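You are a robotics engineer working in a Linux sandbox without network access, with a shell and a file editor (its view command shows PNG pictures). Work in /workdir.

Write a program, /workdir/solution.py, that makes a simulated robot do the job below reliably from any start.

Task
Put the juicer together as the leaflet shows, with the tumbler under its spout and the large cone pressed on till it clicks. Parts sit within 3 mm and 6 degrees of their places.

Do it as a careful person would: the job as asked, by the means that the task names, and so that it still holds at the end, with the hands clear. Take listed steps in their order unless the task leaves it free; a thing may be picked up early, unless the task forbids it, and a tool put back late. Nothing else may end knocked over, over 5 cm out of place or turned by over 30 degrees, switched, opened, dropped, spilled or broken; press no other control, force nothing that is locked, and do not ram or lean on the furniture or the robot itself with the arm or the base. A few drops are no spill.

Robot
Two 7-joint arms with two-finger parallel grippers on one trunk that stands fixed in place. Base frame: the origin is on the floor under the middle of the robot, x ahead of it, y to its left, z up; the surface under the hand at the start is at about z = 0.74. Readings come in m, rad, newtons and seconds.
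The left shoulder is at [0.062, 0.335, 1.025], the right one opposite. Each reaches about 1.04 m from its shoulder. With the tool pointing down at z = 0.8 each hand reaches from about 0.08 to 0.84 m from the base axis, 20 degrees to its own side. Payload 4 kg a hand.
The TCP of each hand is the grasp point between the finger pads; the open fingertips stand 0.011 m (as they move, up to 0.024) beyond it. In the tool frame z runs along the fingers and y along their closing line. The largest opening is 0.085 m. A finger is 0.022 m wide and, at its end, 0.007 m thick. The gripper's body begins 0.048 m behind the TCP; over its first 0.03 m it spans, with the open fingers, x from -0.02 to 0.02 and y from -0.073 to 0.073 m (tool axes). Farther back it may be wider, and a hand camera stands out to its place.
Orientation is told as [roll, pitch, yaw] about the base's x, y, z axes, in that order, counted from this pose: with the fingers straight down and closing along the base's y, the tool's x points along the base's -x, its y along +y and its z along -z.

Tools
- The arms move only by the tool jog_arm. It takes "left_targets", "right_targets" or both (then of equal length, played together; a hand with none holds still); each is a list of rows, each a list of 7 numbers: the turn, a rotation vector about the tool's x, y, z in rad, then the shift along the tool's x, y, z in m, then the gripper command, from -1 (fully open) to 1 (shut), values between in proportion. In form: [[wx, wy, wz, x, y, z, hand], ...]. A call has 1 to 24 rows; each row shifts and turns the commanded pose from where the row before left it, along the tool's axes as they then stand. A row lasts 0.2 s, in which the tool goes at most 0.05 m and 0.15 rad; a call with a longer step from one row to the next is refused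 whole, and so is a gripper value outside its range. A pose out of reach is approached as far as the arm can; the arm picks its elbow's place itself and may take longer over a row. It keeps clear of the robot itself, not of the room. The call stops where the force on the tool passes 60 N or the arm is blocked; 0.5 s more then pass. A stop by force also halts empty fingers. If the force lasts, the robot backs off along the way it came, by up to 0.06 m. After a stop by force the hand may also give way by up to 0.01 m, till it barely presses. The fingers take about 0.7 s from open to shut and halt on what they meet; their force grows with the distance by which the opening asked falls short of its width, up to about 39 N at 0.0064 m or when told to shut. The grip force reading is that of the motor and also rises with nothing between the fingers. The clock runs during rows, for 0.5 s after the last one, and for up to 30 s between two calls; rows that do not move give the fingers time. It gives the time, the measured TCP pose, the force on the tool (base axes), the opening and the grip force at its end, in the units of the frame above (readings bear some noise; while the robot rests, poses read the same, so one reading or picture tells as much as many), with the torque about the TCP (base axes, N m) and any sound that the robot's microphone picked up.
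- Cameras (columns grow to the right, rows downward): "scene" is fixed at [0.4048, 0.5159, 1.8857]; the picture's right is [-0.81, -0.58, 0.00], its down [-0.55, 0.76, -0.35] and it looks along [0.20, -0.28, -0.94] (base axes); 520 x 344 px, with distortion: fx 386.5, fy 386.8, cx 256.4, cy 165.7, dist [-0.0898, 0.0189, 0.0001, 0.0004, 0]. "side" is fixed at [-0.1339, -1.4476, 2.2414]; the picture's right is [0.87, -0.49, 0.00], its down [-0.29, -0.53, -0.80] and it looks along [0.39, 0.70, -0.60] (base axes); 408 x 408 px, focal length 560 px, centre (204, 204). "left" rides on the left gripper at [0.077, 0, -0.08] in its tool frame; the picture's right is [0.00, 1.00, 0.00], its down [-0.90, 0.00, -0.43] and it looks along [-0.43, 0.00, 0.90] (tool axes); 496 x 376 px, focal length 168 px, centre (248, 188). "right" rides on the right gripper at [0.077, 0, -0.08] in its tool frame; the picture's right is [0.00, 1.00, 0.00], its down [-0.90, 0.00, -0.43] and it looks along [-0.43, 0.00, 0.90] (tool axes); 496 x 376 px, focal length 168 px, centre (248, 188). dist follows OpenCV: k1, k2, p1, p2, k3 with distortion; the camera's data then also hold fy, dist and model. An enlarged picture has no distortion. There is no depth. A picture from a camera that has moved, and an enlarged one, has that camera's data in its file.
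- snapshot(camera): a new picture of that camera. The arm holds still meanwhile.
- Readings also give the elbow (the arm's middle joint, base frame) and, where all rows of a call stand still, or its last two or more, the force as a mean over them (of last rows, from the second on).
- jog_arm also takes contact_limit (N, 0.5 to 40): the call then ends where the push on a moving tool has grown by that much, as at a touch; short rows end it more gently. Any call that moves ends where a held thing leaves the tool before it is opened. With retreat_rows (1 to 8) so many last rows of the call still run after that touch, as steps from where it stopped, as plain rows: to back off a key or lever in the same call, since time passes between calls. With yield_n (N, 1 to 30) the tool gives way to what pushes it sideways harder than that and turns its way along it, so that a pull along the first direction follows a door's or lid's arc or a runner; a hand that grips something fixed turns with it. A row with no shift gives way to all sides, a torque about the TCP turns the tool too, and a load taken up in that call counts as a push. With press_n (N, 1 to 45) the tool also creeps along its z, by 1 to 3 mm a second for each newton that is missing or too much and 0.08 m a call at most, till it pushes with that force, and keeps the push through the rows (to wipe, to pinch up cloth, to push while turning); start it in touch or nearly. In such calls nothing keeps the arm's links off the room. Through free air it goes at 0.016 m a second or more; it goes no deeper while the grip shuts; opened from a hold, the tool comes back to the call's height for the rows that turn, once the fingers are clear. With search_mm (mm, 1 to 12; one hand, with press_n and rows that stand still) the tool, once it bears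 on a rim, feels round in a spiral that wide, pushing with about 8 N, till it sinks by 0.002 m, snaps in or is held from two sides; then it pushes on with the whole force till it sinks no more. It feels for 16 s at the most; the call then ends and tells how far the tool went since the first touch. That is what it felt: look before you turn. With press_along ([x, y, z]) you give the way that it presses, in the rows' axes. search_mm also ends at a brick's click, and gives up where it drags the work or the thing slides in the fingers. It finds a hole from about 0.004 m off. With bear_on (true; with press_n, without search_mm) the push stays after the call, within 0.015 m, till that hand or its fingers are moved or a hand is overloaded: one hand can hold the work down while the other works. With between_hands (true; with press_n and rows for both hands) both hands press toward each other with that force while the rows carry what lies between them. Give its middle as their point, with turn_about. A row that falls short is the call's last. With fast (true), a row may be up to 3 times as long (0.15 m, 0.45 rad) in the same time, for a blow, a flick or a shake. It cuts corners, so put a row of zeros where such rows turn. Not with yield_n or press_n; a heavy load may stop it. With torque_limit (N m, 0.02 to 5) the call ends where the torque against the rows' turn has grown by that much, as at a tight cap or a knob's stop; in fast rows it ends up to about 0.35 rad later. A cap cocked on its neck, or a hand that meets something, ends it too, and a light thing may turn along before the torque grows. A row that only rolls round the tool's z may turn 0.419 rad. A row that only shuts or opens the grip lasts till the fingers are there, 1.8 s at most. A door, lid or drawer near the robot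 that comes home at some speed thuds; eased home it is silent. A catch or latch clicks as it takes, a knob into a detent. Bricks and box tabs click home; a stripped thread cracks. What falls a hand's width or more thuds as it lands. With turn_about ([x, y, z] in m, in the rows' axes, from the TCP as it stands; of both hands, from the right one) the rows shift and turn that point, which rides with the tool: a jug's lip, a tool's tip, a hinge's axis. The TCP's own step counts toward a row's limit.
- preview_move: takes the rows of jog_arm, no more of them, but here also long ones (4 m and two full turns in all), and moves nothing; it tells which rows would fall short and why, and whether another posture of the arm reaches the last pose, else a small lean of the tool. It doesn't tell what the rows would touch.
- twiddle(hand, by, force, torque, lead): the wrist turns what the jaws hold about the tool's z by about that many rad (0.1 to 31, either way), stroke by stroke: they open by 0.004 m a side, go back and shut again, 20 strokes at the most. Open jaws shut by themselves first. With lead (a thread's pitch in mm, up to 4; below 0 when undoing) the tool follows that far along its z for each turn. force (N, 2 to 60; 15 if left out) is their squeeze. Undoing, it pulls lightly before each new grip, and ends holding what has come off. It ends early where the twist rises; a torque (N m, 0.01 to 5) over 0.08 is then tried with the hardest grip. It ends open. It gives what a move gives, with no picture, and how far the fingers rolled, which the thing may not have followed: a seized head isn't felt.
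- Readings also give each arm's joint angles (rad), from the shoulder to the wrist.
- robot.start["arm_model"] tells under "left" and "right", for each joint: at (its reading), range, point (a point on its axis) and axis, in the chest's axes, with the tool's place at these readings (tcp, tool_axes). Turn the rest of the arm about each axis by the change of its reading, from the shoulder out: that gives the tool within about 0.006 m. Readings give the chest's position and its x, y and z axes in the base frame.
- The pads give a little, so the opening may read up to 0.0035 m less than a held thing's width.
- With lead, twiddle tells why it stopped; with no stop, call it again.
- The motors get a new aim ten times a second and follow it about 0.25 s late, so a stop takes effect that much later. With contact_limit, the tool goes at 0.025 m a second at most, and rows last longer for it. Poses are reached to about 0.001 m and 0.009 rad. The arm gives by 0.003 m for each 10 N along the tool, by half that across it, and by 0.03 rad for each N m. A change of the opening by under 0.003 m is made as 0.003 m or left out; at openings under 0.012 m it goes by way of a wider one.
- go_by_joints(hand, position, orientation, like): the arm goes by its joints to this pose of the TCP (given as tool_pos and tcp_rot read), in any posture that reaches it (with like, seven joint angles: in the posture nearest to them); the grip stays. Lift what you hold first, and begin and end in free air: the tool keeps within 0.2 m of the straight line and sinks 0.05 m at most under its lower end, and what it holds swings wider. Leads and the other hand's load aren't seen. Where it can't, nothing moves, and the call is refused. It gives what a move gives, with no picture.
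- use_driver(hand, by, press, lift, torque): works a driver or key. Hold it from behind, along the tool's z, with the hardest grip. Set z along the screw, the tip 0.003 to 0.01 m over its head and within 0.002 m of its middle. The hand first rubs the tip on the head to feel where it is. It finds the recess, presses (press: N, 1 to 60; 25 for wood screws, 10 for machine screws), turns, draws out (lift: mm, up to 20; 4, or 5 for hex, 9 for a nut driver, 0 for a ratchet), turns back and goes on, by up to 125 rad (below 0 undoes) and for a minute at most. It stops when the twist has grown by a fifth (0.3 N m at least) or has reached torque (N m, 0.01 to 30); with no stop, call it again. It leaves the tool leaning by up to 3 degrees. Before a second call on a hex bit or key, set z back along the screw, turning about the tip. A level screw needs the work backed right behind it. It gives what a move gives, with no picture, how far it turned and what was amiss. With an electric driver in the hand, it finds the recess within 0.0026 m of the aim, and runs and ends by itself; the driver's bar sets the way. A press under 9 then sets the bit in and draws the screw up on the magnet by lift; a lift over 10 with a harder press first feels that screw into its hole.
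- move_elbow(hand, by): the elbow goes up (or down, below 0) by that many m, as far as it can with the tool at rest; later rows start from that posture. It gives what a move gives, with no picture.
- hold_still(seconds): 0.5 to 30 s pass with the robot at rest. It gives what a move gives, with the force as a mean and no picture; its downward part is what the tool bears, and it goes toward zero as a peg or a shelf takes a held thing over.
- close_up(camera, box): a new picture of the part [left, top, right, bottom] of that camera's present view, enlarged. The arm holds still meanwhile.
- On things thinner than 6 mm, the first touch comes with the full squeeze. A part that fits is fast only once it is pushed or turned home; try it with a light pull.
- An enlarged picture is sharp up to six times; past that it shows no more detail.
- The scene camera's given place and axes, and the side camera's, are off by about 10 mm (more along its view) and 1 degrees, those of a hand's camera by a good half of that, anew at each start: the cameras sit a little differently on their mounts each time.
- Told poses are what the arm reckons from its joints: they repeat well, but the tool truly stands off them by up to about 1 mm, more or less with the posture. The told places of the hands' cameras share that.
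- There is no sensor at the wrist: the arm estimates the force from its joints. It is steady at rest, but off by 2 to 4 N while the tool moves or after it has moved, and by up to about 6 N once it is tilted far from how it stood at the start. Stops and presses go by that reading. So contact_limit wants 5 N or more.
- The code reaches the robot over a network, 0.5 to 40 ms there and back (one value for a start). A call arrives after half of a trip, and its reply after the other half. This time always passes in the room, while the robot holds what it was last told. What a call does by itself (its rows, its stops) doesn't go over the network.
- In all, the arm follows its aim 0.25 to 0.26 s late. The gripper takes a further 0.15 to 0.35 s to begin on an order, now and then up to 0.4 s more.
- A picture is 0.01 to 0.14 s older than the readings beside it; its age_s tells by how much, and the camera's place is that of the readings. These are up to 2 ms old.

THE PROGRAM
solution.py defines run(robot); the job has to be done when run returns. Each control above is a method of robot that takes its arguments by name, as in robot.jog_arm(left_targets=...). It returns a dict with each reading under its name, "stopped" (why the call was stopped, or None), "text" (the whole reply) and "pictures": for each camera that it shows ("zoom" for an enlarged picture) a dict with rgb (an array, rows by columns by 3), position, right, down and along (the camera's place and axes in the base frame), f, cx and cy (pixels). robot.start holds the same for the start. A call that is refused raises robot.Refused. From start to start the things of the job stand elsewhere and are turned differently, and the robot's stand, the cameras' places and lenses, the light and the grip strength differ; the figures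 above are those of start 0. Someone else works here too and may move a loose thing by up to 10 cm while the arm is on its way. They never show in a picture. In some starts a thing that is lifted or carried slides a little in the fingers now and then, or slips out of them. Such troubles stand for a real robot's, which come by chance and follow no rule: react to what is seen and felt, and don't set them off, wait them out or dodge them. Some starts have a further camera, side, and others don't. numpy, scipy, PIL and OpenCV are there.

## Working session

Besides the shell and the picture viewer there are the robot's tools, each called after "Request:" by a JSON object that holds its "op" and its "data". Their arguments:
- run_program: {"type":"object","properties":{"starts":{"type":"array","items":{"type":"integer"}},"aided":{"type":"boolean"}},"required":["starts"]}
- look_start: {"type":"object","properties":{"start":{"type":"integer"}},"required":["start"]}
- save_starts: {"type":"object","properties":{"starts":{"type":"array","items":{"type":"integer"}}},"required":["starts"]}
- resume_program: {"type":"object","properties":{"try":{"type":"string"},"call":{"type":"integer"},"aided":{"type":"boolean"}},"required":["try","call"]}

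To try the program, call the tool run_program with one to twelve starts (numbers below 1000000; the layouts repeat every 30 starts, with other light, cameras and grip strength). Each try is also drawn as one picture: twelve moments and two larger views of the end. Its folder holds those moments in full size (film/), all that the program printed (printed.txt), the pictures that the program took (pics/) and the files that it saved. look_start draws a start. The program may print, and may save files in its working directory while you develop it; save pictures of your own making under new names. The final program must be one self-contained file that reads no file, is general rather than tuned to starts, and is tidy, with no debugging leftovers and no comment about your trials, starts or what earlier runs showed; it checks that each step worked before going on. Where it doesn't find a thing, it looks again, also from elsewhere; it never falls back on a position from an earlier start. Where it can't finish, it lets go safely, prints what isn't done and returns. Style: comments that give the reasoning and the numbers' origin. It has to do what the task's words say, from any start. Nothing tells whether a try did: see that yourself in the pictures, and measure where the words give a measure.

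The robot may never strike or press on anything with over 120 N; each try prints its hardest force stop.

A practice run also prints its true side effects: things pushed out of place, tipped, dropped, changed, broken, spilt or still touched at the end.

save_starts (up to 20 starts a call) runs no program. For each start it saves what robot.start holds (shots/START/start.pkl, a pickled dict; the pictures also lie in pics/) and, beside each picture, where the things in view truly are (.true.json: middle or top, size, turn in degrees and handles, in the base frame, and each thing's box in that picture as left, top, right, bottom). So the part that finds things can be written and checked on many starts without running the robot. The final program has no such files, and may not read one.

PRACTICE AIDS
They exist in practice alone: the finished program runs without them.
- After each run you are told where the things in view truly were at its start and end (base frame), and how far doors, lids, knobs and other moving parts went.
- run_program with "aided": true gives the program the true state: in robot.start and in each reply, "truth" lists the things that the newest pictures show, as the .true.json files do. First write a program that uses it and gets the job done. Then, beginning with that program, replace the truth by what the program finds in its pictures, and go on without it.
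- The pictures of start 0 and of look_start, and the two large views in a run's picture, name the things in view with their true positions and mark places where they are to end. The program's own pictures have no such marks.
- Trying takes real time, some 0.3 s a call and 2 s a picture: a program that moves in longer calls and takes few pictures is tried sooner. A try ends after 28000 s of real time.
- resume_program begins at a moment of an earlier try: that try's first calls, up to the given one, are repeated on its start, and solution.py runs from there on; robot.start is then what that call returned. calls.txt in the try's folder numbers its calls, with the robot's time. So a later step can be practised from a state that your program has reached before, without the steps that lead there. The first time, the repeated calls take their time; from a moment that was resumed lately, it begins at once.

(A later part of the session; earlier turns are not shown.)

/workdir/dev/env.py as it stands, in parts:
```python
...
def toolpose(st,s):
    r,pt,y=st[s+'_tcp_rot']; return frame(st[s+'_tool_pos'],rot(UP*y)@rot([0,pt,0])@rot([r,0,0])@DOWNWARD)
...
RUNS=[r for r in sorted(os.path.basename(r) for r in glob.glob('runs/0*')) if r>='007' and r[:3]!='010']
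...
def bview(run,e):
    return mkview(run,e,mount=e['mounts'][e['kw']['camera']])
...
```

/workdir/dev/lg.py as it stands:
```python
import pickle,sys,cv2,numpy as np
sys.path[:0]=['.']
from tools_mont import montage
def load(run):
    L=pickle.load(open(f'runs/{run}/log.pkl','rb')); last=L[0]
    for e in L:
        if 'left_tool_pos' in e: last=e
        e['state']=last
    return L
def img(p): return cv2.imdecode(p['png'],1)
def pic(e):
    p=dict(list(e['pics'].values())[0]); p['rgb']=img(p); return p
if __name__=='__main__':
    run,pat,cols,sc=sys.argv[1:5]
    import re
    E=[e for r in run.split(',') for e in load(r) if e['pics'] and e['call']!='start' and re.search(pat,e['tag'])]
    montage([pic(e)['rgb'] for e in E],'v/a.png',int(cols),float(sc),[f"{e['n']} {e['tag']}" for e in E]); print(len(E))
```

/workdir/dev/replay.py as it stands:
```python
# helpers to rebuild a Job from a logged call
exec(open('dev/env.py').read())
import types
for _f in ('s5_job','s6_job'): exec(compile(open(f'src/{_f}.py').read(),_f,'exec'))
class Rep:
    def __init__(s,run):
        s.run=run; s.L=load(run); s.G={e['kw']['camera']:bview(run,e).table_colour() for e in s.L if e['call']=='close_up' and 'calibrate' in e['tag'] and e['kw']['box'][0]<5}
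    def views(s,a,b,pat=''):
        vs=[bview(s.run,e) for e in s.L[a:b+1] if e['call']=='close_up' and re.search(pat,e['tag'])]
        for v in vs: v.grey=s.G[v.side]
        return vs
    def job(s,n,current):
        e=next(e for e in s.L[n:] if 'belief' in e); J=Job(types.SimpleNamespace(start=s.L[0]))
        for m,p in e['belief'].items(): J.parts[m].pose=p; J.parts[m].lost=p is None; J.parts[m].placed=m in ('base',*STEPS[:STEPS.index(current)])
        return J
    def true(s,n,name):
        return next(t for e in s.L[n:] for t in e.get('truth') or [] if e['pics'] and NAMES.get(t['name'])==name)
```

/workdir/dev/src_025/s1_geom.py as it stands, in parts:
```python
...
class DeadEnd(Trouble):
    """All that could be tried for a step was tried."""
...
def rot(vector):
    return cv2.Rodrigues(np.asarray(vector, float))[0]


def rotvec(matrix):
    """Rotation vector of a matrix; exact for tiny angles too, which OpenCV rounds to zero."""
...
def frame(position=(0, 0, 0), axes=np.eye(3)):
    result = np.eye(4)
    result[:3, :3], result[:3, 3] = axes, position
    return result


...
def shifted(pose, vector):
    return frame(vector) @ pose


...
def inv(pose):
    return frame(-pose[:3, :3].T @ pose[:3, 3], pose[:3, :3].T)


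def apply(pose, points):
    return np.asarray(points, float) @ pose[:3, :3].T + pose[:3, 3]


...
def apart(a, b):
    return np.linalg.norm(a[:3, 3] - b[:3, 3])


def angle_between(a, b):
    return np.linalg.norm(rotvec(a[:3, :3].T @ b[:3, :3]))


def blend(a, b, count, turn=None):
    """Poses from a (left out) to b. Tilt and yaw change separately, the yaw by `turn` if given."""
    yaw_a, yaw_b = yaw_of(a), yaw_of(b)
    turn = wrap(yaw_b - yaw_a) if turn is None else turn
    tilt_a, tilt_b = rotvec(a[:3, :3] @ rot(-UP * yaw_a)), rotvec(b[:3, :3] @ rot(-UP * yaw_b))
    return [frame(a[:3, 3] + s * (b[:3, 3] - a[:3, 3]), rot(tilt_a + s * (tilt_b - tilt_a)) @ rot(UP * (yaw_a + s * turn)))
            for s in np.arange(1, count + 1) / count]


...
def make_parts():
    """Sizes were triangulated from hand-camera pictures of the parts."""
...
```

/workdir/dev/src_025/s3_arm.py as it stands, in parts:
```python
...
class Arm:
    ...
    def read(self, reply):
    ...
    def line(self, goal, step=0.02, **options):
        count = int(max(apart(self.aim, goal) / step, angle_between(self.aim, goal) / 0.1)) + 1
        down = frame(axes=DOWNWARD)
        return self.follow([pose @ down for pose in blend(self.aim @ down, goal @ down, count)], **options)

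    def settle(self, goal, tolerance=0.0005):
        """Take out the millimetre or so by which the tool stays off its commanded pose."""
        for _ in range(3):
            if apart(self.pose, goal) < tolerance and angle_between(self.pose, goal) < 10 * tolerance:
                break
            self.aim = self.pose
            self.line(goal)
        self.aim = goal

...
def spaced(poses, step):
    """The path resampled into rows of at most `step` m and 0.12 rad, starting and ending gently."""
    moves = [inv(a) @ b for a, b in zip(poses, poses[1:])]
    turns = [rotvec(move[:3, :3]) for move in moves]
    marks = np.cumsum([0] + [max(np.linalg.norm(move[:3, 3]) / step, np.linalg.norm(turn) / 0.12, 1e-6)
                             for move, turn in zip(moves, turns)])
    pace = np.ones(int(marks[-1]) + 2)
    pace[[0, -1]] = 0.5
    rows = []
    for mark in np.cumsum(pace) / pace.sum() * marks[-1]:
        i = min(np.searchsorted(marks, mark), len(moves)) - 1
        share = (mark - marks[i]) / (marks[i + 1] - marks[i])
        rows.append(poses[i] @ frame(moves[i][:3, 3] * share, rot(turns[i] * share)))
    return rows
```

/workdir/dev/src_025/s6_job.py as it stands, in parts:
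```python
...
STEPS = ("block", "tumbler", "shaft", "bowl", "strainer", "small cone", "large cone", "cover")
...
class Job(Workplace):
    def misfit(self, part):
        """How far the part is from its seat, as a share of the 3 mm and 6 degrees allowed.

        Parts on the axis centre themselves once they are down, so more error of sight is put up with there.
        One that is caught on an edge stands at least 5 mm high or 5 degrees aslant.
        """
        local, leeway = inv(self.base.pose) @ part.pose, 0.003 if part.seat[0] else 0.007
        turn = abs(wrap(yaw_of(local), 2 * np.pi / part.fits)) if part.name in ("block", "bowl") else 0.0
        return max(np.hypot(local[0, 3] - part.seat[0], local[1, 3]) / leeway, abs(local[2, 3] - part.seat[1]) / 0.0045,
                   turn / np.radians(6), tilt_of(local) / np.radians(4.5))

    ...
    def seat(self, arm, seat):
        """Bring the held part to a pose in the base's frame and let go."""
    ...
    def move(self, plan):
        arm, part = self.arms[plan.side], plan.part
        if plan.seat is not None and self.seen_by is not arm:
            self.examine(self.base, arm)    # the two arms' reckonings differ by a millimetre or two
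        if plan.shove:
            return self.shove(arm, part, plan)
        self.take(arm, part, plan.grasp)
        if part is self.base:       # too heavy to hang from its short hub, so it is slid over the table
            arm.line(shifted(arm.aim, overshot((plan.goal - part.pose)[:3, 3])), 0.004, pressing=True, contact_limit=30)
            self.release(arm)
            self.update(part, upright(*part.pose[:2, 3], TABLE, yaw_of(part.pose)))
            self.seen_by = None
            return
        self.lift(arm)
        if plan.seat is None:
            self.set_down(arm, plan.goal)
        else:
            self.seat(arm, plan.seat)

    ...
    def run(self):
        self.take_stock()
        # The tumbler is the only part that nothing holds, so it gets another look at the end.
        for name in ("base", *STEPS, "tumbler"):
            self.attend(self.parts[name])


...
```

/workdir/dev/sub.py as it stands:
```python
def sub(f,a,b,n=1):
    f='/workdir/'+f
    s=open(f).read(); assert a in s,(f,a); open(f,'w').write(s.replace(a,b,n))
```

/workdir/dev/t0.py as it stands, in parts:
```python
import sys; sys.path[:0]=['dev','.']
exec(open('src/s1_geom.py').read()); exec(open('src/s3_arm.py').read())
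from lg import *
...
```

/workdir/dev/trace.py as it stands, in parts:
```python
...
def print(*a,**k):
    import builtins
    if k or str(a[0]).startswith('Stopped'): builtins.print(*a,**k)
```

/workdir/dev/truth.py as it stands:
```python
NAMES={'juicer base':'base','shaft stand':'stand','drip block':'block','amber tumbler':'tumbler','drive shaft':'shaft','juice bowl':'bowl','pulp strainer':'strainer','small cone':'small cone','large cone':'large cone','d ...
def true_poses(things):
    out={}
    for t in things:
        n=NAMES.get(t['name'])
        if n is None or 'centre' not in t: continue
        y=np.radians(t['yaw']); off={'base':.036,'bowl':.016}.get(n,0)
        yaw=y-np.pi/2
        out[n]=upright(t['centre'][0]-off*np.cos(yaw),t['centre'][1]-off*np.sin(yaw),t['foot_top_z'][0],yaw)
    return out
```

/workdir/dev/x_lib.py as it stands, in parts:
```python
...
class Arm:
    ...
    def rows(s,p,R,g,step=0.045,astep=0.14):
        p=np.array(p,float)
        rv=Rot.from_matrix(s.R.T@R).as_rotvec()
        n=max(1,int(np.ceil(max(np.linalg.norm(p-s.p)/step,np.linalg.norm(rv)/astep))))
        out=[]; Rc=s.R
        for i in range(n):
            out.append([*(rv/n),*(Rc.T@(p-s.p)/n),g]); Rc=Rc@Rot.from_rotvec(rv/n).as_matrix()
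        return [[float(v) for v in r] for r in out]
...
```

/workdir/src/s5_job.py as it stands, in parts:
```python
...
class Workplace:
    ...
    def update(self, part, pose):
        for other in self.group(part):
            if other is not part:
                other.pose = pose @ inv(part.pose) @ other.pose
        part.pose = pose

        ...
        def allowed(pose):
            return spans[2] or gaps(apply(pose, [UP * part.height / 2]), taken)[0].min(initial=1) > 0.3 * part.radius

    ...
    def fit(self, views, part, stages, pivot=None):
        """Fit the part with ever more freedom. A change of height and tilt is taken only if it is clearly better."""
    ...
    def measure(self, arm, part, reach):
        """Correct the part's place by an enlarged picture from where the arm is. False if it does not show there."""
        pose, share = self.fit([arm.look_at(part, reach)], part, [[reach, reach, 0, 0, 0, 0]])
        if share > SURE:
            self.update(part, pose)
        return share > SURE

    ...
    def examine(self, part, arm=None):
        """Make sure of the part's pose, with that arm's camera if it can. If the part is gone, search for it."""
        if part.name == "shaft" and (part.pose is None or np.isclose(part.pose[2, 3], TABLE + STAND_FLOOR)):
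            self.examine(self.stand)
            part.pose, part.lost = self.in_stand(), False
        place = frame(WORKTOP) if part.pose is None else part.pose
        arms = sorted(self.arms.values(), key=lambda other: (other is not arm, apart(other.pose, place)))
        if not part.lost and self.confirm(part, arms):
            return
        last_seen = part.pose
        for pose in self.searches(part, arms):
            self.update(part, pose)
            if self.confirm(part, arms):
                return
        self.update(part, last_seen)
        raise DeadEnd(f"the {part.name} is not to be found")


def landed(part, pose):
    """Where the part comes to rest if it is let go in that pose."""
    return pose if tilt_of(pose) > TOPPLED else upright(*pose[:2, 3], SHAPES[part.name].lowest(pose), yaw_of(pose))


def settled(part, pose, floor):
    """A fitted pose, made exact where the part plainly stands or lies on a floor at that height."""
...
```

```bash
cd /workdir && cat dev/hooks.py | head -40; cat > dev/t_set.py <<'E'
exec(open('dev/env.py').read())
name=sys.argv[1]
for run in [r for r in RUNS if re.search(sys.argv[2],r)]:
    L=load(run); S=[e for e in L if re.search(f'seat:{name}',e['tag'])]
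    b=[e for e in S if 'sight_juicer' in e['tag']][-1]; s=b['kw']['camera']
    hold=inv(toolpose(b['state'],s))@b['belief'][name]
    a=next(e for e in L[b['n']+1:] if 'belief' in e); G=apply(a['belief']['base'],[make_parts()[name].seat[0],0,make_parts()[name].seat[1]])
    print(run,*[(e['tag'].split('/')[-1][:3]+str(((toolpose(e,s)@hold)[:3,3]-G)*1e3)) for e in L[b['n']+1:b['n']+8] if e['call']=='jog_arm'])
E
python dev/t_set.py cover '^025'; python dev/t_set.py tumbler '^025'
```

```text
_HOOKS='''
_wrap(Workplace,'calibrate'); _wrap(Workplace,'survey',lambda s,a,*x:a.side); _wrap(Workplace,'look_round',lambda s,c,r,*a:f'{c*1e3} {r}')
_wrap(Workplace,'candidates',None,lambda r,s,p,v,c,sp,*a,**k:f'{p.name} {len(r)} {_SC[0]} z{sp[2]} {_err(p,r[0]) if r else None}')
_wrap(Workplace,'fit',None,lambda r,s,v,p,*a:f'{TAG[0].split("/")[-1].split(":")[0]}{len(v)} {p.name} {r[1]:.2f} {_err(p,r[0])} moved {(r[0][:3,3]-p.pose[:3,3])*1e3}')
_wrap(Workplace,'measure'); _wrap(Workplace,'sight_juicer'); _wrap(Workplace,'confirm',None,None); _wrap(Job,'check_hold'); _wrap(Workplace,'glance')
_wrap(Workplace,'examine',lambda s,p,*a:p.name)
_wrap(Job,'attend',lambda s,p,**k:'======== '+p.name+' early'*len(k))
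_wrap(Job,'misfit',None,lambda r,s,p:f'{r:.2f} '+(_rel(p.name) if r<9 else ''))
[_wrap(Job,_n,None,lambda r,*a:_plan(r)) for _n in ('plan_relay','plan_room','plan_nudge')]; _wrap(Job,'shove',lambda s,a,p,pl:p.name,lambda r,s,a,p,pl:f'{(p.pose-pl.goal)[:3,3]*1e3}')
_wrap(Job,'take',lambda s,a,p,g:f'{a.side} lean {_lean(g)}/{_lean(p.pose@g)}',lambda r,s,a,p,g:f'gap {a.gap*1e3:.1f}')
_wrap(Job,'seat',lambda s,a,*x:''); _wrap(Job,'set_down',lambda s,a,*x:''); _wrap(Job,'back_off')
_wrap(Job,'work_in',lambda s,a,*x:_rel(a.load.name),lambda r,s,a,g,h:f'{((a.pose@a.hold)[:3,3]-g[:3,3])*1e3}')
_wrap(Job,'lower',None,lambda r,s,a,*g:f'{r*1e3:.1f} F {a.force} '+('searched' if 'search_mm' in LOG[-1]['kw'] else ''))
_wrap(Job,'click',lambda *a:'',lambda *a:'ok'); _wrap(Arm,'unwind',lambda s:s.side)
_scan=scan; _SC=[0]
def scan(*a):
    r=_scan(*a); _SC[0]='/'.join(f'{x[0]:.2f}'[1:] for x in r[:2]); return r
def _lean(g): return round(np.degrees(np.arctan2(g[2,0],-g[2,2])))
def _plan(pl): return pl and f'{pl.side} cost {pl.cost:.1f} lean {_lean(pl.grasp)} goal {pl.goal[:3,3]*1e3} tilt {np.degrees(tilt_of(pl.goal)):.0f}'
'''
025_start100 wor[ 0.8  0.5 58.5] wor[ 0.0 -0.2 56.9] wor[ 0.1 -0.2 57.0] wor[-0.6  0.2 56.4] low[1.3 0.0 0.1] sea[ 1.0  0.0 -0.1] sea[ 0.4  0.4 12.4]
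025_start101 wor[ 1.5  0.2 58.7] wor[ 0.4 -0.0 57.4] wor[ 0.4 -0.2 56.9] wor[-1.3  0.4 56.4] low[-0.8  0.9 -0.0] sea[-1.0  0.7 -0.1] sea[-1.0  0.9 12.4]
025_start102 wor[ 0.7 -0.5 56.7] wor[ 0.5 -0.0 56.2] wor[-0.1 -0.6 57.1] wor[-0.0  1.0 57.0] low[ 1.1 -0.1 -0.6] sea[ 0.4  0.1 -0.8] sea[-0.0 -0.2 11.3]
025_start103 wor[ 0.2  0.4 58.9] wor[-0.1  0.4 56.1] wor[-0.1  0.1 57.0] low[ 0.8 -1.0 -0.2] sea[ 0.8 -1.1 -0.2] sea[ 0.2 -0.5 12.0] sea[-20.5   6.7  60.1]
025_start104 wor[ 0.0 -0.2 57.4] low[ 1.4 -0.7  0.0] sea[ 0.6 -0.1  0.2] sea[ 0.5 -0.7 11.7] sea[-13.0   2.5  63.0] sea[-13.0   2.6  62.9]
025_start92 wor[ 1.7  0.9 59.3] wor[-0.3 -0.1 56.5] wor[-0.3 -0.3 58.2] wor[ 0.2  0.2 55.8] low[ 0.2 -0.1  0.0] sea[ 0.3 -0.2 -0.1] sea[ 0.2  0.1 12.2]
025_start94 wor[-2.3 -0.3 55.5] wor[ 1.0  0.2 57.6] wor[ 0.3 -0.1 56.7] wor[-0.7  0.6 57.7] low[-0.9 -0.2  0.1] sea[-1.0 -0.2 -0.1] sea[-0.9 -0.1 12.2]
025_start95 wor[-0.8 -0.3 56.4] wor[ 0.4 -0.3 57.1] wor[ 0.4  0.2 56.6] wor[-1.4 -0.5 57.3] low[-0.3  0.3 16.4] low[-1.5 -1.5  1.7] sea[-1.5 -1.5  1.7]
025_start96 wor[ 0.6  0.5 57.0] wor[-0.8  0.0 56.7] wor[ 0.0 -0.2 56.5] wor[ 0.5  0.1 58.2] low[0.8 1.6 1.0] sea[-0.4  1.6  0.7] sea[-0.5  1.2 12.3]
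025_start97 wor[-0.1 -0.6 56.8] wor[ 0.6  0.9 56.7] wor[-0.5 -1.2 57.3] wor[ 0.0  0.5 56.7] low[ 0.5  1.1 -0.0] sea[-0.5  0.8  0.2] sea[ 0.1  1.0 12.2]
025_start98 wor[ 0.8 -0.5 56.5] wor[ 0.5  0.3 56.3] wor[ 0.1  0.2 57.5] wor[-0.3 -0.5 56.9] low[ 0.8  0.3 -0.2] sea[ 0.2 -0.4 -0.1] sea[ 0.2 -0.6 12.0]
025_start99 wor[ 0.2 -0.0 58.2] wor[-0.1  0.4 57.0] wor[-0.3  0.6 57.1] wor[ 0.8 -0.4 56.7] low[ 0.4 -0.9  0.1] sea[ 0.2 -1.3  0.0] sea[-0.1 -1.4 11.1]
025_start100 sea[ 0.6 -0.8 13.3] wor[ 0.1 -0.3 13.9] wor[ 0.2  0.2 15.2] wor[ 0.3 -0.2 14.9] low[ 0.3 -0.8 -0.1] sea[ 0.0 -0.7 -0.3] sea[ 0.5 -0.0 12.2]
025_start101 sea[ 0.4 -0.3 15.8] wor[ 0.1 -0.3 16.2] wor[-0.6  0.1 15.0] low[-0.4  0.5  0.1] sea[-0.6 -0.4  0.0] sea[ 0.5  0.1 11.6] sea[-0.7 -0.4 73.4]
025_start102 sea[ 1.5 -0.3 15.4] wor[ 1.2 -0.2 15.4] wor[ 0.3 -0.1 14.0] wor[-0.4 -0.2 14.8] wor[-0.6  0.1 15.8] low[-0.4  1.1 -0.1] sea[-0.4  1.1 -0.2]
025_start103 sea[-0.4  0.8 13.8] wor[-0.6  0.7 14.3] wor[ 0.6  0.0 14.4] wor[ 0.1 -0.7 15.5] wor[-0.8  0.2 15.8] low[-0.1 -0.5  0.3] sea[-1.0 -0.3  0.1]
025_start104 sea[ 1.2  1.2 14.2] wor[ 1.1  1.1 14.2] wor[ 0.1 -0.0 15.3] low[0.7 0.3 0.4] sea[ 0.0 -0.2  0.0] sea[ 0.2 -0.2 12.7] sea[-13.3  -8.9  70.5]
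025_start92 sea[-0.4 -0.2 14.1] wor[-0.4  0.0 14.3] wor[-0.7  0.0 15.0] wor[ 0.9 -0.3 14.9] wor[ 0.3  0.6 14.6] low[-0.3  0.9  0.3] sea[-0.3  0.9  0.1]
025_start94 sea[ 0.2  0.0 15.5] wor[-0.1  0.0 15.4] wor[-0.1 -0.1 15.4] wor[ 0.3  0.1 13.9] wor[-0.4  0.5 15.3] low[0.5 0.2 0.0] sea[-0.3  0.5 -0.1]
025_start95 sea[ 0.2  0.1 16.1] wor[ 0.1 -0.1 16.4] wor[ 0.3 -0.6 15.3] wor[-0.3  0.6 14.1] wor[ 0.1 -0.1 15.2] low[ 0.5 -0.2  1.2] sea[ 0.5 -0.2  1.2]
025_start96 sea[-1.4  0.8 14.6] wor[-1.3  0.8 14.9] wor[-0.2 -0.1 15.0] low[ 0.9 -0.1 -0.1] sea[-0.6 -0.5 -0.0] sea[-0.3 -0.3 11.9] sea[-14.8  -6.0  70.6]
025_start97 sea[-0.1  0.9 16.9] wor[-0.4  0.8 17.0] wor[-0.0 -0.3 15.1] low[ 0.1  0.4 -0.2] sea[ 0.1  0.4 -0.2] sea[ 0.0 -0.3 12.4] sea[ 0.1 -0.4 73.2]
025_start98 sea[ 0.7  0.0 14.1] wor[ 0.5  0.0 14.4] wor[ 0.3  0.1 15.1] low[ 0.6 -0.9 -0.1] sea[ 0.5 -0.9 -0.3] sea[ 0.9 -0.1 11.7] sea[-13.1   7.2  71.4]
025_start99 sea[ 0.4 -0.3 15.0] wor[ 0.4 -0.3 15.2] wor[-0.1 -0.5 15.5] wor[-0.5  0.8 14.4] wor[ 0.4 -0.2 16.1] low[ 0.5 -0.7 -0.2] sea[ 0.7  0.3 -1.3]
```

```bash
cd /workdir && for r in runs/025_* runs/022_*; do echo -n "$r "; grep -E "fit confirm. (cover|large cone)" $r/trace.txt | grep -v "moved \[.*XX" | awk '{$1="";$2="";$3="";print}' | sed 's/moved.*//; s/tilt [^ ]* //; s/confirm//' | awk 'NR==2||NR==4' | tr '\n' '|'; echo; done
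```

```text
runs/025_start100    1 large cone 0.72 err [-1.0 -0.9 0.0] |   2 cover 0.82 err [ 0.5 -0.6 0.0] |
runs/025_start101    1 large cone 0.60 err [-0.2 0.2 0.0] |   3 large cone 0.61 err [-0.2 0.7 0.0] |
runs/025_start102    1 large cone 0.69 err [ 0.3 -0.5 0.0] |   3 large cone 0.69 err [ 0.2 -0.5 0.0] |
runs/025_start103    1 large cone 0.62 err [ 0.8 -0.4 0.0] |   3 large cone 0.63 err [ 0.8 -0.4 0.0] |
runs/025_start104    1 large cone 0.66 err [ 0.4 -0.4 0.0] |   3 large cone 0.65 err [ 0.3 -0.4 0.0] |
runs/025_start92    1 large cone 0.66 err [-1.1 1.3 0.0] |   3 large cone 0.68 err [-1.0 1.1 0.0] |
runs/025_start94    1 large cone 0.66 err [-0.0 -0.3 0.0] |   3 large cone 0.69 err [-0.2 0.2 0.0] |
runs/025_start95    1 large cone 0.71 err [-1.6 0.2 0.0] |   3 large cone 0.70 err [-0.8 0.2 0.0] |
runs/025_start96    1 large cone 0.70 err [0.6 1.0 0.0] |   3 large cone 0.65 err [0.1 1.6 0.0] |
runs/025_start97    1 large cone 0.71 err [-0.7 0.9 -0.0] |   3 large cone 0.70 err [-0.8 1.0 -0.0] |
runs/025_start98    1 large cone 0.66 err [-1.8 -0.4 0.0] |   3 large cone 0.69 err [-1.4 -0.1 0.0] |
runs/025_start99    1 large cone 0.72 err [-0.4 -0.3 0.0] |   2 cover 0.82 err [-1.1 -0.2 0.0] |
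runs/022_start60    2 large cone 0.67 err [-0.4 0.0 0.0] |   1 large cone 0.61 err [ 1.0 -0.1 0.0] |
runs/022_start61    1 large cone 0.65 err [-0.5 0.8 0.0] |   3 large cone 0.68 err [-0.7 0.9 0.0] |
runs/022_start63    1 large cone 0.58 err [ 0.1 0.1 -0.0] |   3 large cone 0.62 err [ 0.1 0.7 -0.0] |
runs/022_start66    1 large cone 0.65 err [-0.4 1.3 0.0] |   3 large cone 0.68 err [-0.6 0.9 0.0] |
runs/022_start67    1 large cone 0.60 err [-0.5 -0.3 0.0] |   3 large cone 0.62 err [-0.8 0.6 0.0] |
runs/022_start71    1 large cone 0.57 err [0.8 0.9 0.0] |   3 large cone 0.63 err [0.6 0.8 0.0] |
runs/022_start73    1 large cone 0.62 err [-0.0 -0.7 -0.0] |   3 large cone 0.66 err [ 0.2 -0.7 -0.0] |
runs/022_start74 
runs/022_start75    1 large cone 0.57 err [-0.1 0.8 0.0] |   3 large cone 0.62 err [0.1 0.7 0.0] |
runs/022_start77    1 large cone 0.60 err [-1.0 0.4 0.0] |   3 large cone 0.66 err [-0.5 0.3 0.0] |
runs/022_start78    1 large cone 0.55 err [0.2 0.3 0.0] |   3 large cone 0.60 err [0.5 0.7 0.0] |
runs/022_start79    1 large cone 0.65 err [0.8 0.7 0.0] |   3 large cone 0.68 err [0.5 0.6 0.0] |
```

```bash
cd /workdir && cat > dev/t_fit.py <<'E'
import re,glob,sys,numpy as np
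np.set_printoptions(precision=2,suppress=True)
D={}
for f in glob.glob(f'runs/{sys.argv[1]}_*/trace.txt'):
    seated=set(); 
    for l in open(f):
        m=re.search(r'attend ======== (.*)',l)
        if m: cur=m[1].strip(); post=False
        if ' work_in ' in l: post=True
        m=re.search(r'fit (\w+?)(\d) ([a-z ]+) ([\d.]+) tilt \S+ err \[(.*?)\]',l)
        if m and float(m[4])>.45: D.setdefault((m[3],m[1],m[2],post),[]).append([float(m[4]),*map(float,m[5].split())])
for k in sorted(D):
    v=np.array(D[k]); v=v[np.abs(v[:,1:]).max(1)<6]
    if len(v)>5: print(k,len(v),'mean',v.mean(0),'sd',v.std(0))
E
python dev/t_fit.py '02[25]'
```

```text
('base', 'confirm', '1', False) 142 mean [ 0.76 -0.18  0.03 -0.02] sd [0.07 0.72 0.63 0.23]
('base', 'sight_juicer', '1', False) 78 mean [ 0.73 -0.    0.16  0.  ] sd [0.06 0.77 0.72 0.  ]
('base', 'sight_juicer', '1', True) 146 mean [ 0.75 -0.18  0.02  0.  ] sd [0.07 0.79 0.68 0.  ]
('block', 'check_hold', '1', False) 52 mean [ 0.8   0.01  0.03 -0.  ] sd [0.06 0.68 0.53 0.34]
('block', 'confirm', '1', False) 28 mean [ 0.82 -0.01  0.26  0.  ] sd [0.05 0.67 0.39 0.  ]
('block', 'confirm', '1', True) 25 mean [ 0.9  -0.08 -0.03  0.  ] sd [0.02 0.58 0.59 0.  ]
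('block', 'measure', '1', False) 54 mean [ 0.81  0.02 -0.    0.  ] sd [0.06 0.62 0.42 0.  ]
('bowl', 'check_hold', '1', False) 52 mean [ 0.74 -0.01  0.19  0.  ] sd [0.05 0.57 0.56 0.38]
('bowl', 'confirm', '1', False) 26 mean [0.82 0.1  0.15 0.  ] sd [0.02 0.62 0.62 0.  ]
('bowl', 'confirm', '1', True) 23 mean [ 0.82 -0.1   0.19  0.  ] sd [0.03 0.63 0.63 0.  ]
('bowl', 'measure', '1', False) 52 mean [0.78 0.1  0.29 0.  ] sd [0.05 0.56 0.53 0.  ]
('cover', 'check_hold', '1', False) 47 mean [0.72 0.17 0.12 0.09] sd [0.05 0.57 0.81 0.6 ]
('cover', 'confirm', '1', False) 24 mean [0.68 0.68 0.47 0.  ] sd [0.05 0.79 0.82 0.  ]
('cover', 'confirm', '1', True) 23 mean [0.68 0.59 0.34 0.  ] sd [0.05 0.77 0.63 0.  ]
('cover', 'confirm', '2', False) 20 mean [ 0.79 -0.26  0.03  0.  ] sd [0.04 0.59 0.95 0.  ]
('cover', 'confirm', '2', True) 18 mean [ 0.77 -0.39  0.42  0.  ] sd [0.02 0.54 0.67 0.  ]
('cover', 'measure', '1', False) 47 mean [0.74 0.21 0.03 0.  ] sd [0.05 0.62 0.72 0.  ]
('large cone', 'check_hold', '1', False) 46 mean [ 0.7  -0.08  0.07 -0.14] sd [0.09 0.81 0.53 0.61]
('large cone', 'confirm', '1', False) 23 mean [0.8  0.09 0.22 0.  ] sd [0.06 0.56 0.57 0.  ]
('large cone', 'confirm', '1', True) 23 mean [ 0.64 -0.19  0.2   0.  ] sd [0.05 0.76 0.64 0.  ]
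('large cone', 'confirm', '2', True) 21 mean [ 0.64 -0.09  0.39  0.  ] sd [0.05 0.68 0.64 0.  ]
('large cone', 'confirm', '3', True) 21 mean [ 0.66 -0.17  0.44  0.  ] sd [0.03 0.58 0.58 0.  ]
('large cone', 'measure', '1', False) 46 mean [ 0.74 -0.04  0.09  0.  ] sd [0.06 0.49 0.55 0.  ]
('shaft', 'check_hold', '1', False) 49 mean [ 0.67  0.14  0.11 -0.09] sd [0.08 0.46 0.59 0.79]
('shaft', 'confirm', '1', False) 24 mean [ 0.7  -0.17  0.16  0.  ] sd [0.04 0.54 0.54 0.  ]
('shaft', 'confirm', '1', True) 24 mean [ 0.77 -0.04  0.1   0.  ] sd [0.05 0.66 0.46 0.  ]
('shaft', 'confirm', '2', False) 18 mean [0.68 0.16 0.43 0.  ] sd [0.04 0.58 0.61 0.  ]
('shaft', 'confirm', '3', False) 16 mean [ 0.7  -0.21  0.34  0.  ] sd [0.02 0.7  0.6  0.  ]
('shaft', 'measure', '1', False) 48 mean [ 0.78 -0.05  0.28  0.  ] sd [0.05 0.51 0.49 0.  ]
('small cone', 'check_hold', '1', False) 45 mean [ 0.68 -0.03  0.18 -0.14] sd [0.05 0.49 0.57 0.35]
('small cone', 'check_hold', '1', True) 22 mean [ 0.64 -0.44  0.12 -0.4 ] sd [0.05 0.59 0.62 0.88]
('small cone', 'confirm', '1', False) 24 mean [ 0.82 -0.08  0.11  0.  ] sd [0.04 0.55 0.48 0.  ]
('small cone', 'confirm', '1', True) 23 mean [ 0.77 -0.09  0.17  0.  ] sd [0.03 0.59 0.59 0.  ]
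('small cone', 'measure', '1', False) 48 mean [ 0.72 -0.08  0.34  0.  ] sd [0.09 0.51 0.5  0.  ]
('stand', 'confirm', '1', False) 24 mean [ 0.88 -0.11  0.15  0.  ] sd [0.02 0.53 0.7  0.  ]
('strainer', 'check_hold', '1', False) 50 mean [ 0.75 -0.01  0.18  0.04] sd [0.05 0.6  0.46 0.54]
('strainer', 'confirm', '1', False) 34 mean [ 0.85  0.06 -0.02  0.  ] sd [0.07 0.47 0.62 0.  ]
('strainer', 'confirm', '1', True) 23 mean [ 0.76 -0.08  0.09  0.  ] sd [0.06 0.46 0.47 0.  ]
('strainer', 'measure', '1', False) 48 mean [ 0.76  0.09 -0.01  0.  ] sd [0.06 0.48 0.61 0.  ]
('tumbler', 'check_hold', '1', False) 50 mean [ 0.8   0.02  0.02 -0.03] sd [0.04 0.5  0.44 0.39]
('tumbler', 'confirm', '1', False) 47 mean [0.81 0.06 0.04 0.  ] sd [0.1  0.58 0.61 0.  ]
('tumbler', 'confirm', '1', True) 25 mean [0.89 0.02 0.07 0.  ] sd [0.07 0.46 0.49 0.  ]
('tumbler', 'confirm', '2', False) 14 mean [ 0.71  0.15 -0.21  0.  ] sd [0.02 0.59 0.7  0.  ]
('tumbler', 'confirm', '3', False) 11 mean [ 0.72 -0.15 -0.08  0.  ] sd [0.03 0.53 0.71 0.  ]
('tumbler', 'measure', '1', False) 50 mean [ 0.84 -0.01  0.17  0.  ] sd [0.05 0.49 0.57 0.  ]
```

```bash
cd /workdir && cat > dev/t_ax4.py <<'E'
exec(open('dev/replay.py').read())
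np.set_printoptions(precision=2)
D={}
for run in [r for r in RUNS if re.search(sys.argv[1],r)]:
    R=Rep(run); L=R.L
    for e in L:
        m=re.search(r'^/attend:(cover).*(confirm:base)$',e['tag']) or re.search(r'^/attend:(large cone).*confirm:large cone/(sight_juicer)',e['tag'])
        if not m or e['call']!='close_up': continue
        T=true_poses(e['truth'])
        if 'base' not in T or 'large cone' not in T or T['large cone'][2,3]<.87: continue
        try: J=R.job(e['n']+1,m[1])
        except StopIteration: continue
        ax=np.mean([T[n][:2,3] for n in ('base','shaft','small cone','large cone') if n in T and np.linalg.norm((T[n]-T['base'])[:2,3])<.003 and T[n][2,3]<.88],0)
        B=J.base.pose
        if np.linalg.norm(B[:2,3]-ax)>.005: continue
        cone=J.parts['large cone']; row=[*(B[:2,3]-ax)*1e3]
        for k in (0,m[1]!='cover'):
            v=bview(run,L[e['n']+k])
            P,s=J.fit([v],cone,[[.003,.003,0,0,0,np.pi/12]]); row+=[*(P[:2,3]-ax)*1e3,s]
        d=cone.middle-v.camera[:3,3]; row.append(np.degrees(np.arccos(-d[2]/np.linalg.norm(d)))); row.append((cone.pose[2,3]-T['large cone'][2,3])*1e3)
        D.setdefault(m[1],[]).append(row)
        if m[1]=='cover': print(run,np.array(row))
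for k,v in D.items(): v=np.array(v); print(k,len(v),v.mean(0),v.std(0))
E
python dev/t_ax4.py '^02[1-5]'
```

```text
021_start32 [-0.28  1.26  0.67  0.71  0.71  0.67  0.71  0.71 39.57  0.00]
021_start32 [-0.42  1.75  0.48  1.33  0.70  0.48  1.33  0.70 39.21  0.00]
021_start32 [-0.23  1.48  0.76  1.01  0.71  0.76  1.01  0.71 39.03 -0.00]
021_start32 [-0.50  1.10  0.48  0.59  0.73  0.48  0.59  0.73 38.39 -0.00]
021_start32 [-0.34  1.11  0.52  0.58  0.70  0.52  0.58  0.70 38.65 -0.00]
021_start32 [-0.34  1.57  0.64  1.02  0.71  0.64  1.02  0.71 38.37 -0.00]
021_start32 [-0.49  1.31  0.52  0.73  0.72  0.52  0.73  0.72 39.02 -0.00]
021_start32 [-0.45  1.52  0.59  0.97  0.71  0.59  0.97  0.71 39.32 -0.00]
021_start32 [-0.33  1.05  0.81  0.43  0.73  0.81  0.43  0.73 38.72 -0.00]
021_start32 [-0.50  1.40  0.41  0.89  0.72  0.41  0.89  0.72 38.58 -0.00]
021_start33 [-0.44  0.22  0.30  0.18  0.72  0.30  0.18  0.72 36.07  0.00]
021_start33 [-0.65  0.16 -0.23  0.26  0.71 -0.23  0.26  0.71 34.81  0.00]
021_start33 [-0.49  0.41  0.15  0.30  0.71  0.15  0.30  0.71 34.84  0.00]
021_start35 [-0.95  0.45 -0.91 -0.04  0.66 -0.91 -0.04  0.66 39.03 -0.00]
021_start37 [-0.16 -0.03  0.51  0.34  0.76  0.51  0.34  0.76 56.16 -0.00]
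021_start37 [-0.16 -0.03 -0.10  0.11  0.28 -0.10  0.11  0.28 53.87 -0.00]
021_start37 [-0.16 -0.03  0.22 -1.20  0.23  0.22 -1.20  0.23 54.50 -0.00]
021_start37 [ 0.88 -1.74  2.78 -1.11  0.36  2.78 -1.11  0.36 70.75 -0.00]
021_start37 [-1.51  0.44  0.77  0.89  0.49  0.77  0.89  0.49 53.84 -0.00]
021_start37 [ 0.08  0.69  1.03  1.41  0.00  1.03  1.41  0.00 71.19 -0.00]
021_start42 [-0.78  0.24  0.03  0.16  0.80  0.03  0.16  0.80 38.54  0.00]
022_start61 [ 1.20  0.68  1.78  0.59  0.73  1.78  0.59  0.73 39.55  0.00]
022_start63 [-0.33 -0.01  1.12  0.79  0.75  1.12  0.79  0.75 35.35 -0.00]
022_start67 [-0.86  0.00 -0.33 -0.18  0.78 -0.33 -0.18  0.78 53.93  0.00]
022_start73 [-1.11  0.38  0.14  0.04  0.70  0.14  0.04  0.70 37.06 -0.00]
022_start77 [-0.41 -0.02  0.22 -0.36  0.72  0.22 -0.36  0.72 36.95 -0.00]
022_start78 [-0.98 -0.23 -0.32  0.33  0.64 -0.32  0.33  0.64 38.24  0.00]
024_start62 [-0.02 -1.43 -0.13 -0.38  0.67 -0.13 -0.38  0.67 12.74  0.00]
024_start62 [-0.02 -1.43  0.40 -0.70  0.78  0.40 -0.70  0.78 51.54  0.00]
024_start62 [-0.37 -0.52  0.00 -0.14  0.75  0.00 -0.14  0.75 44.06  0.00]
024_start62 [-0.37 -0.52 -0.10 -0.30  0.00 -0.10 -0.30  0.00 69.30  0.00]
024_start62 [-0.37 -0.52 -0.10 -0.30  0.00 -0.10 -0.30  0.00 66.60  0.00]
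024_start62 [ 0.28 -0.58  0.54 -0.36  0.00  0.54 -0.36  0.00 66.90  0.00]
024_start62 [ 0.28 -0.58  0.54 -0.36  0.00  0.54 -0.36  0.00 67.55  0.00]
024_start62 [ 0.28 -0.58  0.54 -0.36  0.00  0.54 -0.36  0.00 66.68  0.00]
024_start62 [-0.20 -0.59  0.07 -0.38  0.00  0.07 -0.38  0.00 66.87  0.00]
024_start64 [-0.63 -0.36 -0.36  0.00  0.61 -0.36  0.00  0.61 13.14 -0.00]
024_start91 [-0.25  0.89  0.68 -0.07  0.64  0.68 -0.07  0.64 13.78  0.00]
024_start91 [-0.25  0.89  1.34 -0.41  0.82  1.34 -0.41  0.82 54.93  0.00]
024_start91 [ 0.35  0.76  0.31  0.20  0.79  0.31  0.20  0.79 44.16  0.00]
025_start102 [-0.46 -0.54 -0.02  0.64  0.59 -0.02  0.64  0.59 12.97  0.00]
025_start103 [-0.67  0.01  0.01  0.13  0.58  0.01  0.13  0.58 13.30  0.00]
025_start92 [-0.51 -0.63 -0.27 -0.55  0.62 -0.27 -0.55  0.62 14.35  0.00]
025_start95 [-1.77  0.15  1.40  0.05  0.64  1.40  0.05  0.64 14.71  0.00]
025_start95 [ 0.17  0.92  2.64  0.56  0.80  2.64  0.56  0.80 52.08  0.00]
025_start97 [-0.40  0.38 -0.07 -0.09  0.62 -0.07 -0.09  0.62 13.41 -0.00]
025_start98 [-2.19  0.03 -1.96  0.05  0.62 -1.96  0.05  0.62 14.58  0.00]
large cone 40 [-0.37 -0.16 -0.18  0.06  0.60 -0.21  0.05  0.63  8.99 -0.02] [0.75 0.87 0.57 0.57 0.04 0.62 0.59 0.06 6.79 0.13]
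cover 47 [-0.38  0.23  0.39  0.17  0.57  0.39  0.17  0.57 41.43 -0.00] [ 0.57  0.82  0.77  0.58  0.27  0.77  0.58  0.27 17.42  0.00]
```

```bash
cd /workdir && cat > /tmp/e.py <<'E'
exec(open('dev/sub.py').read())
sub('src/s6_job.py','''        if plan.seat is not None and self.seen_by is not arm:
            self.examine(self.base, arm)    # the two arms' reckonings differ by a millimetre or two
''','''        # The two arms' reckonings differ by a millimetre or two, and once the cover is in the hand it hides the juicer.
        if plan.seat is not None and (self.seen_by is not arm or part.name == "cover"):
            self.find_axis(arm)
''')
sub('src/s5_job.py','''        raise DeadEnd(f"the {part.name} is not to be found")
''','''        raise DeadEnd(f"the {part.name} is not to be found")

    def find_axis(self, arm):
        """Measure the juicer anew. Its big rims have play, so the large cone counts as much as all of them."""
        self.examine(self.base, arm)
        cone = self.parts["large cone"]
        if cone.placed and self.measure(self.seen_by, cone, 0.003):
            self.update(self.base, shifted(self.base.pose, (cone.pose - self.base.pose)[:3, 3] * [0.5, 0.5, 0]))
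''')
sub('src/s6_job.py','''        """How far the part is from its seat, as a share of the 3 mm and 6 degrees allowed.

        Parts on the axis centre themselves once they are down, so more error of sight is put up with there.
        One that is caught on an edge stands at least 5 mm high or 5 degrees aslant.
        """
        local, leeway = inv(self.base.pose) @ part.pose, 0.003 if part.seat[0] else 0.007
''','''        """How far the part is from its seat, as a share of the 3 mm and 6 degrees allowed.

        The error of sight is put up with where the bowl hides the base, and more so for parts that the hub or the
        shaft centres. One that is caught on an edge stands at least 5 mm high or 5 degrees aslant.
        """
        local = inv(self.base.pose) @ part.pose
        leeway = 0.007 if part.name not in ("block", "tumbler", "cover") else 0.004 if self.parts["bowl"].placed else 0.003
''')
sub('src/s3_arm.py','''        """Take out the millimetre or so by which the tool stays off its commanded pose."""
        for _ in range(3):
            if apart(self.pose, goal) < tolerance and angle_between(self.pose, goal) < 10 * tolerance:
                break
            self.aim = self.pose
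            self.line(goal)
''','''        """Take out the lasting offset of the tool from its commanded pose. Each stop scatters too, hence the mean."""
        for count in (1, 2, 3):
            if apart(self.pose, goal) < tolerance and angle_between(self.pose, goal) < 10 * tolerance:
                break
            self.aim = toward(goal, self.pose, 1 / count)
            self.line(goal)
''')
sub('src/s1_geom.py','''def blend(a, b''','''def toward(a, b, share):
    move = inv(a) @ b
    return a @ frame(share * move[:3, 3], rot(share * rotvec(move[:3, :3])))


def blend(a, b''')
sub('src/s3_arm.py','''    moves = [inv(a) @ b for a, b in zip(poses, poses[1:])]
    turns = [rotvec(move[:3, :3]) for move in moves]
    marks = np.cumsum([0] + [max(np.linalg.norm(move[:3, 3]) / step, np.linalg.norm(turn) / 0.12, 1e-6)
                             for move, turn in zip(moves, turns)])
''','''    marks = np.cumsum([0] + [max(apart(a, b) / step, angle_between(a, b) / 0.12, 1e-6) for a, b in zip(poses, poses[1:])])
''')
sub('src/s3_arm.py','''        i = min(np.searchsorted(marks, mark), len(moves)) - 1
        share = (mark - marks[i]) / (marks[i + 1] - marks[i])
        rows.append(poses[i] @ frame(moves[i][:3, 3] * share, rot(turns[i] * share)))
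''','''        i = min(np.searchsorted(marks, mark), len(poses) - 1)
        rows.append(toward(poses[i - 1], poses[i], (mark - marks[i - 1]) / (marks[i] - marks[i - 1])))
''')
sub('src/s6_job.py','''        # The tumbler is the only part that nothing holds, so it gets another look at the end.
        for name in ("base", *STEPS, "tumbler"):''','''        # The tumbler and the cover only stand there, so they get another look at the end.
        for name in ("base", *STEPS, "tumbler", "cover"):''')
E
python /tmp/e.py && ./build.sh dev && df -h /workdir | tail -1 && du -sh runs
```

```text
1756 solution.py
/dev/vda        252G  9.5G   72G  12% /
7.9G	runs
```

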